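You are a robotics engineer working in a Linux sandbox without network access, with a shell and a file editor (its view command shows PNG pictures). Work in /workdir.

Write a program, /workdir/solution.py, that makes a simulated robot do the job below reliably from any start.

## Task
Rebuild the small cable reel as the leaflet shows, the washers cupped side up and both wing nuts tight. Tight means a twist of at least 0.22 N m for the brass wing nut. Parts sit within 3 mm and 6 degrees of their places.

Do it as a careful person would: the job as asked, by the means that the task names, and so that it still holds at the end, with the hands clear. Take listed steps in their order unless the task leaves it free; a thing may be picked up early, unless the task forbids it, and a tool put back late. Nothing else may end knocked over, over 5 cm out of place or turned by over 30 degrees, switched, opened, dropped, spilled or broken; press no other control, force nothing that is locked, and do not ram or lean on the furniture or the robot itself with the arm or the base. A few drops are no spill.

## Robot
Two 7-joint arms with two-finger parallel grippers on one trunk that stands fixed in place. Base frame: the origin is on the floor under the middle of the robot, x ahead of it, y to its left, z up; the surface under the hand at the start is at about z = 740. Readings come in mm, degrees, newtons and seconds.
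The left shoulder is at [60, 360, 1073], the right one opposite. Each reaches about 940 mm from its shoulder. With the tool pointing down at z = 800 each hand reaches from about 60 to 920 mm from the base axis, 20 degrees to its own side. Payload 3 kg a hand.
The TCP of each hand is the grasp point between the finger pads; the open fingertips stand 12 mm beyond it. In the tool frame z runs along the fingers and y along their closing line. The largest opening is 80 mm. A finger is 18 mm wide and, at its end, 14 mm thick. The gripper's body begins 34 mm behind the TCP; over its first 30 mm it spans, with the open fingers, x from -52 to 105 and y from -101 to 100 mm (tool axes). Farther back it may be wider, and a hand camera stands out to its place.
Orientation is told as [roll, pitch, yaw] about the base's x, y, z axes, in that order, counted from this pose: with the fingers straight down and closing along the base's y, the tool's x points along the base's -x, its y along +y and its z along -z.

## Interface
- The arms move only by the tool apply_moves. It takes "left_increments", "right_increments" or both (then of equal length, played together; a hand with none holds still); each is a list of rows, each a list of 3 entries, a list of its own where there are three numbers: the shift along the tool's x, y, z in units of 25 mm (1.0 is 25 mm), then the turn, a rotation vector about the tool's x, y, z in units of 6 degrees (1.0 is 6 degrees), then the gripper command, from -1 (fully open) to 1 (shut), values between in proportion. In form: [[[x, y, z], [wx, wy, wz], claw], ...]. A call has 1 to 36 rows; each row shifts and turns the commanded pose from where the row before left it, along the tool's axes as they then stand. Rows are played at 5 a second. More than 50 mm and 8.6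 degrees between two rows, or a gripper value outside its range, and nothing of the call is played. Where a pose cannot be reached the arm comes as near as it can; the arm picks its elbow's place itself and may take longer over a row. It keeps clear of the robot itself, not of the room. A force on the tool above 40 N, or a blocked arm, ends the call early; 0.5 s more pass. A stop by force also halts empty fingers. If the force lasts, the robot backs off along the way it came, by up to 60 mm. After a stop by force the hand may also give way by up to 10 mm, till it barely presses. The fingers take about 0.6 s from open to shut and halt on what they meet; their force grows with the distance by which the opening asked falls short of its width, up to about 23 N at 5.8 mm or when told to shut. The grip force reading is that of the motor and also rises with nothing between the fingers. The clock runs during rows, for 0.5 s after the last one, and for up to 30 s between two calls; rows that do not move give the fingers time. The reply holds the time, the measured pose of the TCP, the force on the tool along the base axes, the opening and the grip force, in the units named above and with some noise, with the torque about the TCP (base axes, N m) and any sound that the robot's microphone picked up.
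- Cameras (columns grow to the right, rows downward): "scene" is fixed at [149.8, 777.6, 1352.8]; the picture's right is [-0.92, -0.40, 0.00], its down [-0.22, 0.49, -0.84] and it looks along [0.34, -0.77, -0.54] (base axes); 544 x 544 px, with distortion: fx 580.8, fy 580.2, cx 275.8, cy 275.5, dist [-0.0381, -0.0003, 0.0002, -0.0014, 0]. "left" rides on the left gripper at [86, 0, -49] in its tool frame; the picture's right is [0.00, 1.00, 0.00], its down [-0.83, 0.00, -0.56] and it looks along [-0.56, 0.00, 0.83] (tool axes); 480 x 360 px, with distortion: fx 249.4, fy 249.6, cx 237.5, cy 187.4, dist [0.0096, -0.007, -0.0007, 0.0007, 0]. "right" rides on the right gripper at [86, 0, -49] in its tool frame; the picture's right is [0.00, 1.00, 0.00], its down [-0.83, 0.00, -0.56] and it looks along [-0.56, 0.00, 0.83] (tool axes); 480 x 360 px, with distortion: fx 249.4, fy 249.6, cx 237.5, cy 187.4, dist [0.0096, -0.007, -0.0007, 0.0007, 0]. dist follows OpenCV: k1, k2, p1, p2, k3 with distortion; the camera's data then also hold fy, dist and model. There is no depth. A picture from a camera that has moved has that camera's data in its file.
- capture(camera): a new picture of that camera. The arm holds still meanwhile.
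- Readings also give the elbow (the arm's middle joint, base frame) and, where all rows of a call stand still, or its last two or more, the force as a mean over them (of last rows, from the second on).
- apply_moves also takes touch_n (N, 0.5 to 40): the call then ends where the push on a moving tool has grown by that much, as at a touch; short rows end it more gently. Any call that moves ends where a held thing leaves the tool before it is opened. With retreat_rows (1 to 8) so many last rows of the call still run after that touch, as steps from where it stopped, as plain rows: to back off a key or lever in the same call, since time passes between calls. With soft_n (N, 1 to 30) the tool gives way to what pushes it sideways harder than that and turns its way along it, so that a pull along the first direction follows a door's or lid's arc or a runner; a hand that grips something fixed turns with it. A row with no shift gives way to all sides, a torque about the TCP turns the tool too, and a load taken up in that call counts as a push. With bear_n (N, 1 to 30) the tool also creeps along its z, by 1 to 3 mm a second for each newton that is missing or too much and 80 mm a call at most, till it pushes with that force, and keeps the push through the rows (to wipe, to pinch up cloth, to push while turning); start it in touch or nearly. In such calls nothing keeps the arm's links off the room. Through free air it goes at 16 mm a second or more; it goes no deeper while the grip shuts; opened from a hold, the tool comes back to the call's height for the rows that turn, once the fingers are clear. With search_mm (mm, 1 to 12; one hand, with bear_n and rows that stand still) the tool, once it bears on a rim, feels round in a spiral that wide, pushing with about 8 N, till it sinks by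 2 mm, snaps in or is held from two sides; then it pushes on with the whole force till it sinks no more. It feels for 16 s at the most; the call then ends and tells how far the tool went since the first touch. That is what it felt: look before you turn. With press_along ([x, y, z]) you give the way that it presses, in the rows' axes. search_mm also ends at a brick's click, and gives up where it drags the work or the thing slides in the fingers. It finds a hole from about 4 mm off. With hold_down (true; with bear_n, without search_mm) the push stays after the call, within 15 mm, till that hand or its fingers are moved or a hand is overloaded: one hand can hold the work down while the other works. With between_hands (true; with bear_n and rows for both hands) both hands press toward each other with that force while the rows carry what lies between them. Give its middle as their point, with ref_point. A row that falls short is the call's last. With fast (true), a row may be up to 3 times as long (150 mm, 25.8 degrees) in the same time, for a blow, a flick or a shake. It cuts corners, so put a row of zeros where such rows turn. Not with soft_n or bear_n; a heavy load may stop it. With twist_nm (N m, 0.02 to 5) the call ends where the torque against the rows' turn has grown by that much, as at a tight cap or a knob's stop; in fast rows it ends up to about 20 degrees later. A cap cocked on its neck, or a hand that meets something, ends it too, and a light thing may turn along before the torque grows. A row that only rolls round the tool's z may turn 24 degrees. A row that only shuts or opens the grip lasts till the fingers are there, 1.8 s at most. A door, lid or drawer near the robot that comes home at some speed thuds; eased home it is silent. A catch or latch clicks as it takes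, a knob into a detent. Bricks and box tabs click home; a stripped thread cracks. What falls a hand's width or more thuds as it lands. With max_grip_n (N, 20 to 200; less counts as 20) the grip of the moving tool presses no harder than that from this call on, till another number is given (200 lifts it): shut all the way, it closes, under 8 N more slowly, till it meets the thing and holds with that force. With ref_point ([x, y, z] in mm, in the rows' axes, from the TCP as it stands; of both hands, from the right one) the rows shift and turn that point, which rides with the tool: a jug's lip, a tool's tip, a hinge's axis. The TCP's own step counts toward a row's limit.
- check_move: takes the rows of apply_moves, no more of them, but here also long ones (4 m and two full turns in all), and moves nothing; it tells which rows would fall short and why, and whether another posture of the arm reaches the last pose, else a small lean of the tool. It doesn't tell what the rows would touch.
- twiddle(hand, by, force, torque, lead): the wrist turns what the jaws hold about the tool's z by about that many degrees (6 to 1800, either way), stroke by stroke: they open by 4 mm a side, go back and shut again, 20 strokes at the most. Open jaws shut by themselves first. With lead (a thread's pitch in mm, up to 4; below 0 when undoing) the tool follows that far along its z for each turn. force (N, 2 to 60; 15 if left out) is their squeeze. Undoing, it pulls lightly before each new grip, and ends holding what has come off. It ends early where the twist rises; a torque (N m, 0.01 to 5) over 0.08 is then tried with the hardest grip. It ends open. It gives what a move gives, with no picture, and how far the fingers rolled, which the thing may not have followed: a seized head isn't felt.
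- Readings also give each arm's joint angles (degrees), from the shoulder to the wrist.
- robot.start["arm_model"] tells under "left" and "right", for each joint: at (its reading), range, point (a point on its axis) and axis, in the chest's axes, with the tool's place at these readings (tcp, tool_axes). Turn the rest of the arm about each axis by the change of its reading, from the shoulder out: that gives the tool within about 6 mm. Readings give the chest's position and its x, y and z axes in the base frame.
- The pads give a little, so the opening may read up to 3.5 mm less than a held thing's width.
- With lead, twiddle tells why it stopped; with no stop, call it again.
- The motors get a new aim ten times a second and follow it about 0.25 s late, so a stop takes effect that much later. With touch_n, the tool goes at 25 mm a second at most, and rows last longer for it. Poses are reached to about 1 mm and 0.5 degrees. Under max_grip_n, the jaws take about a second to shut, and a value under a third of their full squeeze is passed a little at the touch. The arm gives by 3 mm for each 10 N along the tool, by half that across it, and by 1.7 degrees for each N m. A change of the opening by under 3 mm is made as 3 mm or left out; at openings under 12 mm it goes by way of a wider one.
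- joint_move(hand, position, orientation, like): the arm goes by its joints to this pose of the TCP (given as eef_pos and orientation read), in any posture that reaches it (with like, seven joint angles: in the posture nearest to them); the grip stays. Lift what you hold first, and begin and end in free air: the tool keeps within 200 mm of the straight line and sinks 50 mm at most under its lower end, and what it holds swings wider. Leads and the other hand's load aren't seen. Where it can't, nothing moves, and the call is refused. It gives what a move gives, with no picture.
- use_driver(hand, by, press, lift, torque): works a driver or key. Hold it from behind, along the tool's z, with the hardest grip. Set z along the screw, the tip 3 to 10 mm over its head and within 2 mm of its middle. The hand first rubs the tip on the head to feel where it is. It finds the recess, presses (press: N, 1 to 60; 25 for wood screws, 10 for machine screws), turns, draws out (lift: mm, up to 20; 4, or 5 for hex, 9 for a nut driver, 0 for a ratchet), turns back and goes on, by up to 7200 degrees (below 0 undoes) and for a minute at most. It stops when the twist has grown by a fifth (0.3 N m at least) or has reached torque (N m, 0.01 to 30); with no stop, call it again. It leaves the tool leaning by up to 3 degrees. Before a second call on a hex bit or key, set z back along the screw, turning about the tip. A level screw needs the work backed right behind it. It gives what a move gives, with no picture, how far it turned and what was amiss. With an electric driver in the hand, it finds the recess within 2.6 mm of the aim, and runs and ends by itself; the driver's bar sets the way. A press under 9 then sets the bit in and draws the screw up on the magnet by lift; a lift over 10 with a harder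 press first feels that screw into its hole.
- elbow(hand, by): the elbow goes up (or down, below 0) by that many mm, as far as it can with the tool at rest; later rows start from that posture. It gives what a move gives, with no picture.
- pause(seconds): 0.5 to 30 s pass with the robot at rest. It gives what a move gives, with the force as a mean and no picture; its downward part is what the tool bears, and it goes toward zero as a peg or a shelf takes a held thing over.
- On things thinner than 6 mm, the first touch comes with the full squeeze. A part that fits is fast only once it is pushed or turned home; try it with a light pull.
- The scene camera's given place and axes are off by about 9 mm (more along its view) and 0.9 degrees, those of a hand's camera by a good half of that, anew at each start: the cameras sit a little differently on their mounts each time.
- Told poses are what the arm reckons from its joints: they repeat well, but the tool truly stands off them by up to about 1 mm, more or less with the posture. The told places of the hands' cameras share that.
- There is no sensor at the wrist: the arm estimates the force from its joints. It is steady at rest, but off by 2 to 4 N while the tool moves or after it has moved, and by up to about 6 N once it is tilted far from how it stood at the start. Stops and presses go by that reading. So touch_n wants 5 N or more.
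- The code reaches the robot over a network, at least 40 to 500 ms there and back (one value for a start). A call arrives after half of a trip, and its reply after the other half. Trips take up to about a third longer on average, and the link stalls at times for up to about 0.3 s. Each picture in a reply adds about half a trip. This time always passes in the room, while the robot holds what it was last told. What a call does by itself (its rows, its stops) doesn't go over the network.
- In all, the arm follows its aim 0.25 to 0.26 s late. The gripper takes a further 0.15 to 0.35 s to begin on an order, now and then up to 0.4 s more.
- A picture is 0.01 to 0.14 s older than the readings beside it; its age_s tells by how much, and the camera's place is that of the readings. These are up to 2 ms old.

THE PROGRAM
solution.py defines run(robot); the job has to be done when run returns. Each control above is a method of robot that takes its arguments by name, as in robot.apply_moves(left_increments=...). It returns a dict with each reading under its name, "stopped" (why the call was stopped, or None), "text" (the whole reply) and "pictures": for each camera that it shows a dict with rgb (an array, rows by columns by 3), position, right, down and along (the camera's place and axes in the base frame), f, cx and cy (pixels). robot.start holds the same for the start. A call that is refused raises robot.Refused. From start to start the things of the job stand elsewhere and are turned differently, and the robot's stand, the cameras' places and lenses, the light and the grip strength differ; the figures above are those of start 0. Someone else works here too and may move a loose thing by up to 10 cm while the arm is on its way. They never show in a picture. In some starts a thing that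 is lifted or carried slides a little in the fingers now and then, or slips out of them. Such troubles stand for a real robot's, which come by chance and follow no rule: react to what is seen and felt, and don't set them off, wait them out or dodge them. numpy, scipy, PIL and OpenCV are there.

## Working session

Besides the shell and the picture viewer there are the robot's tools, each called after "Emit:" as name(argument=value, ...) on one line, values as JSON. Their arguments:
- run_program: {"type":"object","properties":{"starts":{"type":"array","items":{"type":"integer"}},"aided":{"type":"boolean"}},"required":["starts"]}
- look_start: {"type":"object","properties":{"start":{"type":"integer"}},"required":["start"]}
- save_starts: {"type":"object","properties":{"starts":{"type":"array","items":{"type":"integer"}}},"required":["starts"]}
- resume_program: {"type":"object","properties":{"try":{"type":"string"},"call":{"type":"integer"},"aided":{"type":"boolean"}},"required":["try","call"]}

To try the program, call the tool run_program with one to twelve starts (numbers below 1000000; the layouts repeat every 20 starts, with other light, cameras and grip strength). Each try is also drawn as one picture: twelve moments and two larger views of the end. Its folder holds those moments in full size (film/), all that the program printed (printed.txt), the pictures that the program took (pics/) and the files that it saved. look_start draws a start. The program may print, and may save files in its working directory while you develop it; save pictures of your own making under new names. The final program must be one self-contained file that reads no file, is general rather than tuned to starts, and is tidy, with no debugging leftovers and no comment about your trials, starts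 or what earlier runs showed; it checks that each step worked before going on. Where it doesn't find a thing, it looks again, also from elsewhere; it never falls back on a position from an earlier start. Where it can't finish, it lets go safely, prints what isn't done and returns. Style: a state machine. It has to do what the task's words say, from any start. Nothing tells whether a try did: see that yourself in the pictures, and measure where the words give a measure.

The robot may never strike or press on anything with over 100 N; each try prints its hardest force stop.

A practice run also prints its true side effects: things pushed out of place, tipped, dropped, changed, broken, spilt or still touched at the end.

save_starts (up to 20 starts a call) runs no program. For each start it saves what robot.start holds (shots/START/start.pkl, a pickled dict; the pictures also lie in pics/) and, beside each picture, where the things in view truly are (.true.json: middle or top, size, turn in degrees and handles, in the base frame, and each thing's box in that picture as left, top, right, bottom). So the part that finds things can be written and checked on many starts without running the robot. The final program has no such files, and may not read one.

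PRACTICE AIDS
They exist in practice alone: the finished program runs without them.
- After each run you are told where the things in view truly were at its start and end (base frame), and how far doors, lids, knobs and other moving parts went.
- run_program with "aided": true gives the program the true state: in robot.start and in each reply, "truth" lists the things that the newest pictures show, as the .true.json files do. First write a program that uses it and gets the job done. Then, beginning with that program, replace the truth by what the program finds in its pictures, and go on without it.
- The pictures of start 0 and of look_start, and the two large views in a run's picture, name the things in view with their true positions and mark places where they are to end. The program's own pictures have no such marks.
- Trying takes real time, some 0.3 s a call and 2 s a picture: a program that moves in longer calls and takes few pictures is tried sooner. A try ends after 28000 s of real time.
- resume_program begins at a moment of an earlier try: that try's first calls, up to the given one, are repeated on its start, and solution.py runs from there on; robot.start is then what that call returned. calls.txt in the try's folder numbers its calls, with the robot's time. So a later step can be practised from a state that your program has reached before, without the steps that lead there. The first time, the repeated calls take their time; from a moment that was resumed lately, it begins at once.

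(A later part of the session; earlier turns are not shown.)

Emit:
run_program(starts=[200,201,202,203,204,205,206,207,208,209])

```text
start 200: the program ran to its end; ended at 1215 s after 757 calls; force stops 0; side effects: none; picture: runs/066_start200/film.png
truly, at the start (base frame, mm): bolted reel flange middle [456.0, 15.0, 803.0], turned 45.0 degrees; reel stave middle [390.0, 363.0, 801.0], turned 5.0 degrees; reel stave middle [395.0, 295.0, 801.0], turned 5.0 degrees; reel stave middle [401.0, 227.0, 801.0], turned 5.0 degrees; reel stave middle [509.0, 373.0, 801.0], turned 5.0 degrees; reel stave middle [515.0, 305.0, 801.0], turned 5.0 degrees; reel stave middle [521.0, 238.0, 801.0], turned 5.0 degrees; loose reel flange middle [477.0, -260.0, 790.0], turned -90.0 degrees; cupped washer middle [320.0, -178.0, 761.0], turned -90.0 degrees; cupped washer middle [320.0, -230.0, 761.0], turned -90.0 degrees; brass wing nut middle [370.0, -338.0, 757.0], turned 139.0 degrees; brass wing nut middle [320.0, -340.0, 762.0], turned 0.0 degrees; leaflet middle [741.0, 78.0, 873.0], turned -93.0 degrees; stave board middle [455.0, 300.0, 750.0], turned -85.0 degrees; flange board middle [432.0, -260.0, 762.0], turned -90.0 degrees
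truly, at the end (base frame, mm): bolted reel flange middle [456.0, 14.0, 803.0], turned 41.0 degrees; reel stave middle [467.0, -43.0, 797.0], turned -79.0 degrees; reel stave middle [401.0, 33.0, 797.0], turned -20.0 degrees; reel stave middle [500.0, 52.0, 797.0], turned -139.0 degrees; reel stave middle [511.0, -6.0, 797.0], turned 161.0 degrees; reel stave middle [412.0, -25.0, 797.0], turned 41.0 degrees; reel stave middle [445.0, 71.0, 797.0], turned -79.0 degrees; loose reel flange middle [456.0, 14.0, 843.0], turned -139.0 degrees; cupped washer middle [430.0, -8.0, 851.0], turned -115.0 degrees; cupped washer middle [481.0, 36.0, 851.0], turned -109.0 degrees; brass wing nut middle [482.0, 36.0, 861.0], turned -87.0 degrees; brass wing nut middle [430.0, -9.0, 861.0], turned -14.0 degrees; flange board middle [432.0, -260.0, 762.0], turned -90.0 degrees; stave board middle [455.0, 300.0, 750.0], turned -85.0 degrees
The reel is rebuilt and both wing nuts are tight.

start 201: the program ran to its end; ended at 1484 s after 913 calls; force stops 0; side effects: none; picture: runs/066_start201/film.png
truly, at the start (base frame, mm): bolted reel flange middle [568.0, 23.0, 803.0], turned -95.0 degrees; reel stave middle [476.0, 373.0, 801.0], turned 12.0 degrees; reel stave middle [491.0, 307.0, 801.0], turned 12.0 degrees; reel stave middle [505.0, 240.0, 801.0], turned 12.0 degrees; reel stave middle [594.0, 398.0, 801.0], turned 12.0 degrees; reel stave middle [608.0, 332.0, 801.0], turned 12.0 degrees; reel stave middle [622.0, 265.0, 801.0], turned 12.0 degrees; loose reel flange middle [599.0, -234.0, 790.0], turned -82.0 degrees; cupped washer middle [432.0, -174.0, 761.0], turned -82.0 degrees; cupped washer middle [439.0, -225.0, 761.0], turned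 -82.0 degrees; brass wing nut middle [463.0, -297.0, 757.0], turned -34.0 degrees; brass wing nut middle [525.0, -340.0, 757.0], turned 143.0 degrees; flange board middle [554.0, -240.0, 762.0], turned -82.0 degrees; stave board middle [549.0, 319.0, 750.0], turned -78.0 degrees; leaflet middle [854.0, -38.0, 873.0], turned -91.0 degrees
truly, at the end (base frame, mm): bolted reel flange middle [560.0, 29.0, 803.0], turned -102.0 degrees; reel stave middle [604.0, -9.0, 797.0], turned 138.0 degrees; reel stave middle [505.0, 11.0, 797.0], turned 19.0 degrees; reel stave middle [572.0, 86.0, 797.0], turned -101.0 degrees; reel stave middle [615.0, 47.0, 797.0], turned -161.0 degrees; reel stave middle [549.0, -27.0, 797.0], turned -102.0 degrees; reel stave middle [517.0, 68.0, 797.0], turned -42.0 degrees; loose reel flange middle [560.0, 29.0, 843.0], turned -101.0 degrees; cupped washer middle [553.0, -4.0, 851.0], turned -108.0 degrees; cupped washer middle [567.0, 62.0, 851.0], turned -102.0 degrees; brass wing nut middle [553.0, -4.0, 861.0], turned -31.0 degrees; brass wing nut middle [567.0, 62.0, 861.0], turned -75.0 degrees; flange board middle [554.0, -240.0, 762.0], turned -82.0 degrees; stave board middle [549.0, 319.0, 750.0], turned -78.0 degrees
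The reel is rebuilt and both wing nuts are tight.

start 202: the program ran to its end; ended at 1252 s after 814 calls; force stops 0; side effects: none; picture: runs/066_start202/film.png
truly, at the start (base frame, mm): bolted reel flange middle [451.0, 83.0, 803.0], turned -68.0 degrees; reel stave middle [422.0, 444.0, 801.0], turned 7.0 degrees; reel stave middle [430.0, 376.0, 801.0], turned 7.0 degrees; reel stave middle [438.0, 309.0, 801.0], turned 7.0 degrees; reel stave middle [541.0, 459.0, 801.0], turned 7.0 degrees; reel stave middle [549.0, 391.0, 801.0], turned 7.0 degrees; reel stave middle [557.0, 324.0, 801.0], turned 7.0 degrees; loose reel flange middle [543.0, -191.0, 790.0], turned -88.0 degrees; cupped washer middle [382.0, -115.0, 761.0], turned -88.0 degrees; cupped washer middle [385.0, -167.0, 761.0], turned -88.0 degrees; brass wing nut middle [387.0, -223.0, 762.0], turned 2.0 degrees; brass wing nut middle [442.0, -306.0, 757.0], turned -26.0 degrees; stave board middle [490.0, 384.0, 750.0], turned -83.0 degrees; flange board middle [498.0, -193.0, 762.0], turned -88.0 degrees; leaflet middle [770.0, 56.0, 873.0], turned -88.0 degrees
truly, at the end (base frame, mm): bolted reel flange middle [440.0, 85.0, 803.0], turned -82.0 degrees; reel stave middle [386.0, 107.0, 797.0], turned -23.0 degrees; reel stave middle [486.0, 121.0, 797.0], turned -142.0 degrees; reel stave middle [447.0, 28.0, 797.0], turned -82.0 degrees; reel stave middle [394.0, 50.0, 797.0], turned 39.0 degrees; reel stave middle [432.0, 143.0, 797.0], turned -82.0 degrees; reel stave middle [493.0, 64.0, 797.0], turned 157.0 degrees; loose reel flange middle [439.0, 86.0, 843.0], turned -82.0 degrees; cupped washer middle [435.0, 119.0, 851.0], turned -120.0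 degrees; cupped washer middle [444.0, 52.0, 851.0], turned -115.0 degrees; brass wing nut middle [435.0, 119.0, 861.0], turned -68.0 degrees; brass wing nut middle [444.0, 52.0, 861.0], turned -35.0 degrees; flange board middle [498.0, -193.0, 762.0], turned -88.0 degrees; stave board middle [490.0, 384.0, 750.0], turned -83.0 degrees
take_nut: the brass thing does not look like a wing nut
take_nut: the brass thing does not look like a wing nut
The reel is rebuilt and both wing nuts are tight.

start 203: the program ran to its end; ended at 1208 s after 815 calls; force stops 0; side effects: none; picture: runs/066_start203/film.png
truly, at the start (base frame, mm): bolted reel flange middle [615.0, 16.0, 803.0], turned -177.0 degrees; reel stave middle [580.0, 351.0, 801.0], turned 13.0 degrees; reel stave middle [596.0, 285.0, 801.0], turned 13.0 degrees; reel stave middle [612.0, 219.0, 801.0], turned 13.0 degrees; reel stave middle [697.0, 379.0, 801.0], turned 13.0 degrees; reel stave middle [713.0, 313.0, 801.0], turned 13.0 degrees; reel stave middle [729.0, 247.0, 801.0], turned 13.0 degrees; loose reel flange middle [679.0, -261.0, 790.0], turned -90.0 degrees; cupped washer middle [522.0, -180.0, 761.0], turned -90.0 degrees; cupped washer middle [522.0, -232.0, 761.0], turned -90.0 degrees; brass wing nut middle [522.0, -288.0, 762.0], turned 0.0 degrees; brass wing nut middle [651.0, -377.0, 748.0], turned 158.0 degrees; flange board middle [634.0, -261.0, 762.0], turned -90.0 degrees; stave board middle [654.0, 299.0, 750.0], turned -77.0 degrees
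truly, at the end (base frame, mm): bolted reel flange middle [615.0, 18.0, 803.0], turned 176.0 degrees; reel stave middle [582.0, -30.0, 797.0], turned -125.0 degrees; reel stave middle [589.0, 71.0, 797.0], turned -65.0 degrees; reel stave middle [672.0, 14.0, 797.0], turned 175.0 degrees; reel stave middle [639.0, -34.0, 797.0], turned -64.0 degrees; reel stave middle [557.0, 23.0, 797.0], turned -4.0 degrees; reel stave middle [647.0, 66.0, 797.0], turned -124.0 degrees; loose reel flange middle [615.0, 18.0, 843.0], turned 175.0 degrees; cupped washer middle [581.0, 21.0, 851.0], turned -114.0 degrees; cupped washer middle [648.0, 16.0, 851.0], turned -108.0 degrees; brass wing nut middle [581.0, 21.0, 861.0], turned -38.0 degrees; brass wing nut middle [648.0, 15.0, 861.0], turned -75.0 degrees; flange board middle [634.0, -261.0, 762.0], turned -90.0 degrees; stave board middle [654.0, 299.0, 750.0], turned -77.0 degrees
The reel is rebuilt and both wing nuts are tight.

start 204: the program ran to its end; ended at 1402 s after 801 calls; force stops 0; side effects: none; picture: runs/066_start204/film.png
truly, at the start (base frame, mm): bolted reel flange middle [661.0, 42.0, 803.0], turned -59.0 degrees; reel stave middle [564.0, 389.0, 801.0], turned 8.0 degrees; reel stave middle [574.0, 321.0, 801.0], turned 8.0 degrees; reel stave middle [583.0, 254.0, 801.0], turned 8.0 degrees; reel stave middle [683.0, 406.0, 801.0], turned 8.0 degrees; reel stave middle [692.0, 338.0, 801.0], turned 8.0 degrees; reel stave middle [702.0, 271.0, 801.0], turned 8.0 degrees; loose reel flange middle [659.0, -265.0, 790.0], turned -88.0 degrees; cupped washer middle [499.0, -189.0, 761.0], turned -88.0 degrees; cupped washer middle [501.0, -241.0, 761.0], turned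 -88.0 degrees; brass wing nut middle [496.0, -373.0, 757.0], turned 47.0 degrees; brass wing nut middle [558.0, -339.0, 757.0], turned 29.0 degrees; flange board middle [614.0, -267.0, 762.0], turned -88.0 degrees; stave board middle [633.0, 330.0, 750.0], turned -82.0 degrees
truly, at the end (base frame, mm): bolted reel flange middle [658.0, 54.0, 803.0], turned -59.0 degrees; reel stave middle [599.0, 53.0, 797.0], turned 1.0 degrees; reel stave middle [686.0, 105.0, 797.0], turned -119.0 degrees; reel stave middle [687.0, 4.0, 797.0], turned -59.0 degrees; reel stave middle [629.0, 4.0, 797.0], turned 61.0 degrees; reel stave middle [628.0, 104.0, 797.0], turned -60.0 degrees; reel stave middle [715.0, 55.0, 797.0], turned -179.0 degrees; loose reel flange middle [657.0, 54.0, 843.0], turned -59.0 degrees; cupped washer middle [640.0, 83.0, 851.0], turned -106.0 degrees; cupped washer middle [674.0, 25.0, 851.0], turned -96.0 degrees; brass wing nut middle [640.0, 83.0, 861.0], turned -64.0 degrees; brass wing nut middle [675.0, 24.0, 861.0], turned -31.0 degrees; flange board middle [613.0, -269.0, 762.0], turned -88.0 degrees; stave board middle [633.0, 330.0, 750.0], turned -82.0 degrees
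The reel is rebuilt and both wing nuts are tight.

start 205: the program ran to its end; ended at 1467 s after 850 calls; force stops 0; side effects: none; picture: runs/066_start205/film.png
truly, at the start (base frame, mm): bolted reel flange middle [429.0, -28.0, 803.0], turned -24.0 degrees; reel stave middle [415.0, 357.0, 801.0], turned -7.0 degrees; reel stave middle [407.0, 289.0, 801.0], turned -7.0 degrees; reel stave middle [399.0, 222.0, 801.0], turned -7.0 degrees; reel stave middle [534.0, 343.0, 801.0], turned -7.0 degrees; reel stave middle [526.0, 276.0, 801.0], turned -7.0 degrees; reel stave middle [518.0, 208.0, 801.0], turned -7.0 degrees; loose reel flange middle [482.0, -335.0, 790.0], turned -104.0 degrees; cupped washer middle [348.0, -218.0, 761.0], turned -104.0 degrees; cupped washer middle [336.0, -269.0, 761.0], turned -104.0 degrees; brass wing nut middle [369.0, -395.0, 757.0], turned -129.0 degrees; brass wing nut middle [360.0, -326.0, 757.0], turned -180.0 degrees; leaflet middle [745.0, -95.0, 873.0], turned -93.0 degrees; stave board middle [467.0, 282.0, 750.0], turned -97.0 degrees; flange board middle [438.0, -324.0, 762.0], turned -104.0 degrees
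truly, at the end (base frame, mm): bolted reel flange middle [425.0, -22.0, 803.0], turned -29.0 degrees; reel stave middle [375.0, -51.0, 797.0], turned 31.0 degrees; reel stave middle [424.0, 36.0, 797.0], turned -90.0 degrees; reel stave middle [475.0, -51.0, 797.0], turned 151.0 degrees; reel stave middle [425.0, -80.0, 797.0], turned -89.0 degrees; reel stave middle [374.0, 6.0, 797.0], turned -30.0 degrees; reel stave middle [475.0, 8.0, 797.0], turned -149.0 degrees; loose reel flange middle [425.0, -22.0, 843.0], turned -29.0 degrees; cupped washer middle [395.0, -6.0, 851.0], turned -122.0 degrees; cupped washer middle [455.0, -39.0, 851.0], turned -114.0 degrees; brass wing nut middle [395.0, -5.0, 861.0], turned -78.0 degrees; brass wing nut middle [454.0, -38.0, 861.0], turned -35.0 degrees; flange board middle [438.0, -324.0, 762.0], turned -104.0 degrees; stave board middle [467.0, 284.0, 750.0], turned -97.0 degrees; leaflet middle [745.0, -95.0, 873.0], turned -93.0 degrees
The reel is rebuilt and both wing nuts are tight.

start 206: the program ran to its end; ended at 1572 s after 833 calls; force stops 0; side effects: none; picture: runs/066_start206/film.png
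truly, at the start (base frame, mm): bolted reel flange middle [463.0, -34.0, 803.0], turned 68.0 degrees; reel stave middle [453.0, 315.0, 801.0], turned -2.0 degrees; reel stave middle [451.0, 247.0, 801.0], turned -2.0 degrees; reel stave middle [449.0, 179.0, 801.0], turned -2.0 degrees; reel stave middle [573.0, 311.0, 801.0], turned -2.0 degrees; reel stave middle [571.0, 243.0, 801.0], turned -2.0 degrees; reel stave middle [568.0, 176.0, 801.0], turned -2.0 degrees; loose reel flange middle [527.0, -310.0, 790.0], turned -90.0 degrees; cupped washer middle [370.0, -228.0, 761.0], turned -90.0 degrees; cupped washer middle [370.0, -280.0, 761.0], turned -90.0 degrees; brass wing nut middle [370.0, -336.0, 762.0], turned 0.0 degrees; brass wing nut middle [390.0, -391.0, 757.0], turned 128.0 degrees; stave board middle [511.0, 245.0, 750.0], turned -92.0 degrees; flange board middle [482.0, -310.0, 762.0], turned -90.0 degrees
truly, at the end (base frame, mm): bolted reel flange middle [463.0, -33.0, 803.0], turned 58.0 degrees; reel stave middle [521.0, -35.0, 797.0], turned -2.0 degrees; reel stave middle [405.0, -31.0, 797.0], turned 178.0 degrees; reel stave middle [494.0, 16.0, 797.0], turned -122.0 degrees; reel stave middle [489.0, -84.0, 797.0], turned 118.0 degrees; reel stave middle [432.0, -82.0, 797.0], turned -123.0 degrees; reel stave middle [436.0, 18.0, 797.0], turned -62.0 degrees; loose reel flange middle [462.0, -33.0, 843.0], turned -122.0 degrees; cupped washer middle [444.0, -62.0, 851.0], turned -116.0 degrees; cupped washer middle [481.0, -4.0, 851.0], turned -94.0 degrees; brass wing nut middle [481.0, -4.0, 861.0], turned -93.0 degrees; brass wing nut middle [445.0, -62.0, 861.0], turned -25.0 degrees; flange board middle [482.0, -310.0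, 762.0], turned -90.0 degrees; stave board middle [511.0, 245.0, 750.0], turned -92.0 degrees
set_stave: the left hand did not get through: stopped in row 4 (left hand): the held thing left the tool; the commanded pose is now the measured one
The reel is rebuilt and both wing nuts are tight.

start 207: the program ran to its end; ended at 1352 s after 832 calls; force stops 0; side effects: none; picture: runs/066_start207/film.png
truly, at the start (base frame, mm): bolted reel flange middle [465.0, 36.0, 803.0], turned -150.0 degrees; reel stave middle [397.0, 408.0, 801.0], turned -11.0 degrees; reel stave middle [384.0, 341.0, 801.0], turned -11.0 degrees; reel stave middle [372.0, 274.0, 801.0], turned -11.0 degrees; reel stave middle [515.0, 385.0, 801.0], turned -11.0 degrees; reel stave middle [502.0, 319.0, 801.0], turned -11.0 degrees; reel stave middle [490.0, 252.0, 801.0], turned -11.0 degrees; loose reel flange middle [511.0, -265.0, 790.0], turned -91.0 degrees; cupped washer middle [355.0, -181.0, 761.0], turned -91.0 degrees; cupped washer middle [354.0, -233.0, 761.0], turned -91.0 degrees; brass wing nut middle [365.0, -324.0, 757.0], turned -45.0 degrees; brass wing nut middle [418.0, -353.0, 757.0], turned -20.0 degrees; stave board middle [443.0, 330.0, 750.0], turned -101.0 degrees; flange board middle [466.0, -264.0, 762.0], turned -91.0 degrees; leaflet middle [744.0, 85.0, 873.0], turned -91.0 degrees
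truly, at the end (base frame, mm): bolted reel flange middle [459.0, 28.0, 803.0], turned -157.0 degrees; reel stave middle [505.0, -7.0, 797.0], turned 143.0 degrees; reel stave middle [406.0, 6.0, 797.0], turned 23.0 degrees; reel stave middle [466.0, 86.0, 797.0], turned -97.0 degrees; reel stave middle [452.0, -29.0, 797.0], turned -97.0 degrees; reel stave middle [413.0, 63.0, 797.0], turned -37.0 degrees; reel stave middle [512.0, 51.0, 797.0], turned -157.0 degrees; loose reel flange middle [459.0, 29.0, 843.0], turned -157.0 degrees; cupped washer middle [427.0, 15.0, 851.0], turned -110.0 degrees; brass wing nut middle [428.0, 15.0, 861.0], turned -30.0 degrees; brass wing nut middle [490.0, 41.0, 861.0], turned -61.0 degrees; flange board middle [468.0, -263.0, 762.0], turned -91.0 degrees; stave board middle [443.0, 330.0, 750.0], turned -101.0 degrees
The reel is rebuilt and both wing nuts are tight.

start 208: the program ran to its end; ended at 1306 s after 853 calls; force stops 0; side effects: none; picture: runs/066_start208/film.png
truly, at the start (base frame, mm): bolted reel flange middle [460.0, 69.0, 803.0], turned -46.0 degrees; reel stave middle [421.0, 420.0, 801.0], turned 2.0 degrees; reel stave middle [424.0, 353.0, 801.0], turned 2.0 degrees; reel stave middle [426.0, 285.0, 801.0], turned 2.0 degrees; reel stave middle [541.0, 425.0, 801.0], turned 2.0 degrees; reel stave middle [544.0, 357.0, 801.0], turned 2.0 degrees; reel stave middle [546.0, 289.0, 801.0], turned 2.0 degrees; loose reel flange middle [514.0, -201.0, 790.0], turned -90.0 degrees; cupped washer middle [356.0, -120.0, 761.0], turned -90.0 degrees; cupped washer middle [357.0, -172.0, 761.0], turned -90.0 degrees; brass wing nut middle [409.0, -249.0, 757.0], turned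 86.0 degrees; brass wing nut middle [368.0, -311.0, 757.0], turned 67.0 degrees; stave board middle [484.0, 355.0, 750.0], turned -88.0 degrees; flange board middle [469.0, -201.0, 762.0], turned -90.0 degrees; leaflet middle [798.0, 111.0, 873.0], turned -85.0 degrees
truly, at the end (base frame, mm): bolted reel flange middle [447.0, 73.0, 803.0], turned -51.0 degrees; reel stave middle [390.0, 64.0, 797.0], turned 9.0 degrees; reel stave middle [468.0, 127.0, 797.0], turned -111.0 degrees; reel stave middle [483.0, 28.0, 797.0], turned 129.0 degrees; reel stave middle [426.0, 20.0, 797.0], turned -111.0 degrees; reel stave middle [411.0, 118.0, 797.0], turned -51.0 degrees; reel stave middle [504.0, 82.0, 797.0], turned -171.0 degrees; loose reel flange middle [447.0, 74.0, 843.0], turned -51.0 degrees; cupped washer middle [426.0, 100.0, 851.0], turned -117.0 degrees; cupped washer middle [468.0, 47.0, 851.0], turned -111.0 degrees; brass wing nut middle [468.0, 47.0, 861.0], turned -25.0 degrees; brass wing nut middle [426.0, 100.0, 861.0], turned -68.0 degrees; flange board middle [469.0, -201.0, 762.0], turned -90.0 degrees; stave board middle [484.0, 355.0, 750.0], turned -88.0 degrees
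set_stave: the left hand did not get through: stopped in row 4 (left hand): the held thing left the tool; the commanded pose is now the measured one
The reel is rebuilt and both wing nuts are tight.

start 209: the program ran to its end; ended at 1509 s after 721 calls; force stops 0; side effects: none; picture: runs/066_start209/film.png
truly, at the start (base frame, mm): bolted reel flange middle [430.0, 15.0, 803.0], turned 177.0 degrees; reel stave middle [384.0, 395.0, 801.0], turned -7.0 degrees; reel stave middle [376.0, 327.0, 801.0], turned -7.0 degrees; reel stave middle [368.0, 260.0, 801.0], turned -7.0 degrees; reel stave middle [504.0, 381.0, 801.0], turned -7.0 degrees; reel stave middle [495.0, 313.0, 801.0], turned -7.0 degrees; reel stave middle [487.0, 246.0, 801.0], turned -7.0 degrees; loose reel flange middle [469.0, -263.0, 790.0], turned -79.0 degrees; cupped washer middle [300.0, -212.0, 761.0], turned -79.0 degrees; cupped washer middle [310.0, -263.0, 761.0], turned -79.0 degrees; brass wing nut middle [331.0, -352.0, 757.0], turned -70.0 degrees; brass wing nut middle [395.0, -373.0, 757.0], turned -55.0 degrees; flange board middle [425.0, -272.0, 762.0], turned -79.0 degrees; leaflet middle [738.0, 150.0, 873.0], turned -95.0 degrees; stave board middle [436.0, 320.0, 750.0], turned -97.0 degrees
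truly, at the end (base frame, mm): bolted reel flange middle [459.0, 2.0, 803.0], turned 158.0 degrees; reel stave middle [468.0, -55.0, 797.0], turned -82.0 degrees; reel stave middle [405.0, 24.0, 797.0], turned -22.0 degrees; reel stave middle [505.0, 38.0, 797.0], turned -142.0 degrees; reel stave middle [414.0, -34.0, 797.0], turned -142.0 degrees; reel stave middle [450.0, 60.0, 797.0], turned -81.0 degrees; reel stave middle [513.0, -20.0, 797.0], turned 158.0 degrees; loose reel flange middle [459.0, 2.0, 843.0], turned -22.0 degrees; cupped washer middle [427.0, 14.0, 851.0], turned -115.0 degrees; cupped washer middle [491.0, -11.0, 851.0], turned -104.0 degrees; brass wing nut middle [427.0, 15.0, 861.0], turned -87.0 degrees; brass wing nut middle [491.0, -11.0, 861.0], turned -30.0 degrees; flange board middle [426.0, -271.0, 762.0], turned -79.0 degrees; stave board middle [436.0, 320.0, 750.0], turned -97.0 degrees; leaflet middle [738.0, 150.0, 873.0], turned -95.0 degrees
set_stave: the part has left the fingers
set_stave: the left hand did not get through: stopped in row 4 (left hand): the held thing left the tool; the commanded pose is now the measured one
The reel is rebuilt and both wing nuts are tight.
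```

View /workdir/runs/066_start207/film.png

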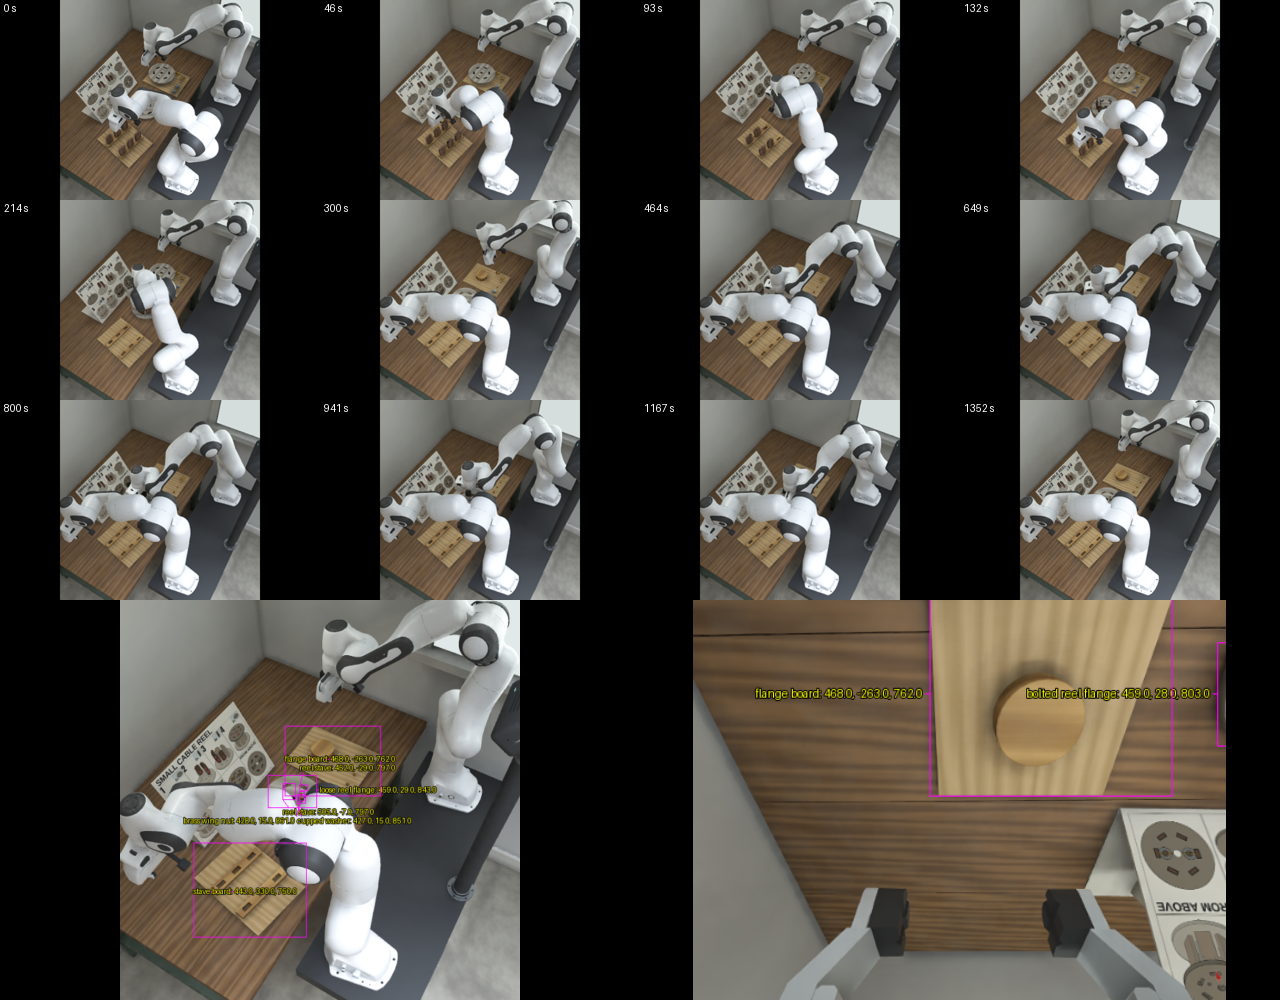

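```bash
cd /workdir; cmp solution.py final_v3.py && echo same; cmp solution.py runs/066_start207/solution.py && echo "same as run"; for s in 200 201 202 203 204 205 206 207 208 209; do echo $s $(ls runs/066_start$s/pics | grep png | sort -n | tail -4); done; cat dev/mont.py
```

```text
same
same as run
200 809_right.png 811_right.png 813_right.png 815_right.png
201 969_right.png 971_right.png 973_right.png 975_right.png
202 867_right.png 869_right.png 871_right.png 873_right.png
203 867_right.png 869_right.png 871_right.png 873_right.png
204 855_right.png 857_right.png 859_right.png 861_right.png
205 904_right.png 906_right.png 908_right.png 910_right.png
206 889_right.png 891_right.png 893_right.png 895_right.png
207 886_right.png 888_right.png 890_right.png 892_right.png
208 906_right.png 908_right.png 910_right.png 912_right.png
209 776_right.png 778_right.png 780_right.png 782_right.png
import sys,cv2,numpy as np
# usage: mont.py out cols scale rot files...
out,cols,sc,ro=sys.argv[1],int(sys.argv[2]),float(sys.argv[3]),int(sys.argv[4])
ims=[]
for f in sys.argv[5:]:
    im=cv2.imread(f)
    if ro: im=im[::-1,::-1]
    im=cv2.resize(im,None,fx=sc,fy=sc,interpolation=cv2.INTER_CUBIC if sc>1 else cv2.INTER_AREA)
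    cv2.putText(im,f.split('/')[-1][:-4],(3,12),0,0.45,(0,0,255),1)
    ims.append(im)
h=max(i.shape[0] for i in ims);w=max(i.shape[1] for i in ims)
ims=[cv2.copyMakeBorder(i,0,h-i.shape[0],0,w-i.shape[1],0) for i in ims]
while len(ims)%cols: ims.append(ims[0]*0)
cv2.imwrite(out,np.vstack([np.hstack(ims[i:i+cols]) for i in range(0,len(ims),cols)]))
```

```bash
cd /workdir; python3 - <<'EOF'
import cv2, glob, numpy as np, re
def tiles(starts, out):
    ims=[]
    for s in starts:
        fs=sorted(glob.glob(f'runs/066_start{s}/pics/*_right.png'), key=lambda p:int(re.findall(r'/(\d+)_right',p)[0]))
        for f in (fs[-3], fs[-1]):
            im=cv2.imread(f)[40:300, 70:410].copy()
            cv2.putText(im,f'{s} {f.split("/")[-1][:-10]}',(3,14),0,0.5,(0,0,255),1)
            ims.append(im)
    cv2.imwrite(out,np.vstack([np.hstack(ims[i:i+4]) for i in range(0,len(ims),4)]))
tiles(range(200,210),'m.png')
EOF
python3 dev/mont.py m2.png 2 1.4 0 runs/066_start207/pics/{886,888,890,892}_right.png
```

```text
(no output)
```

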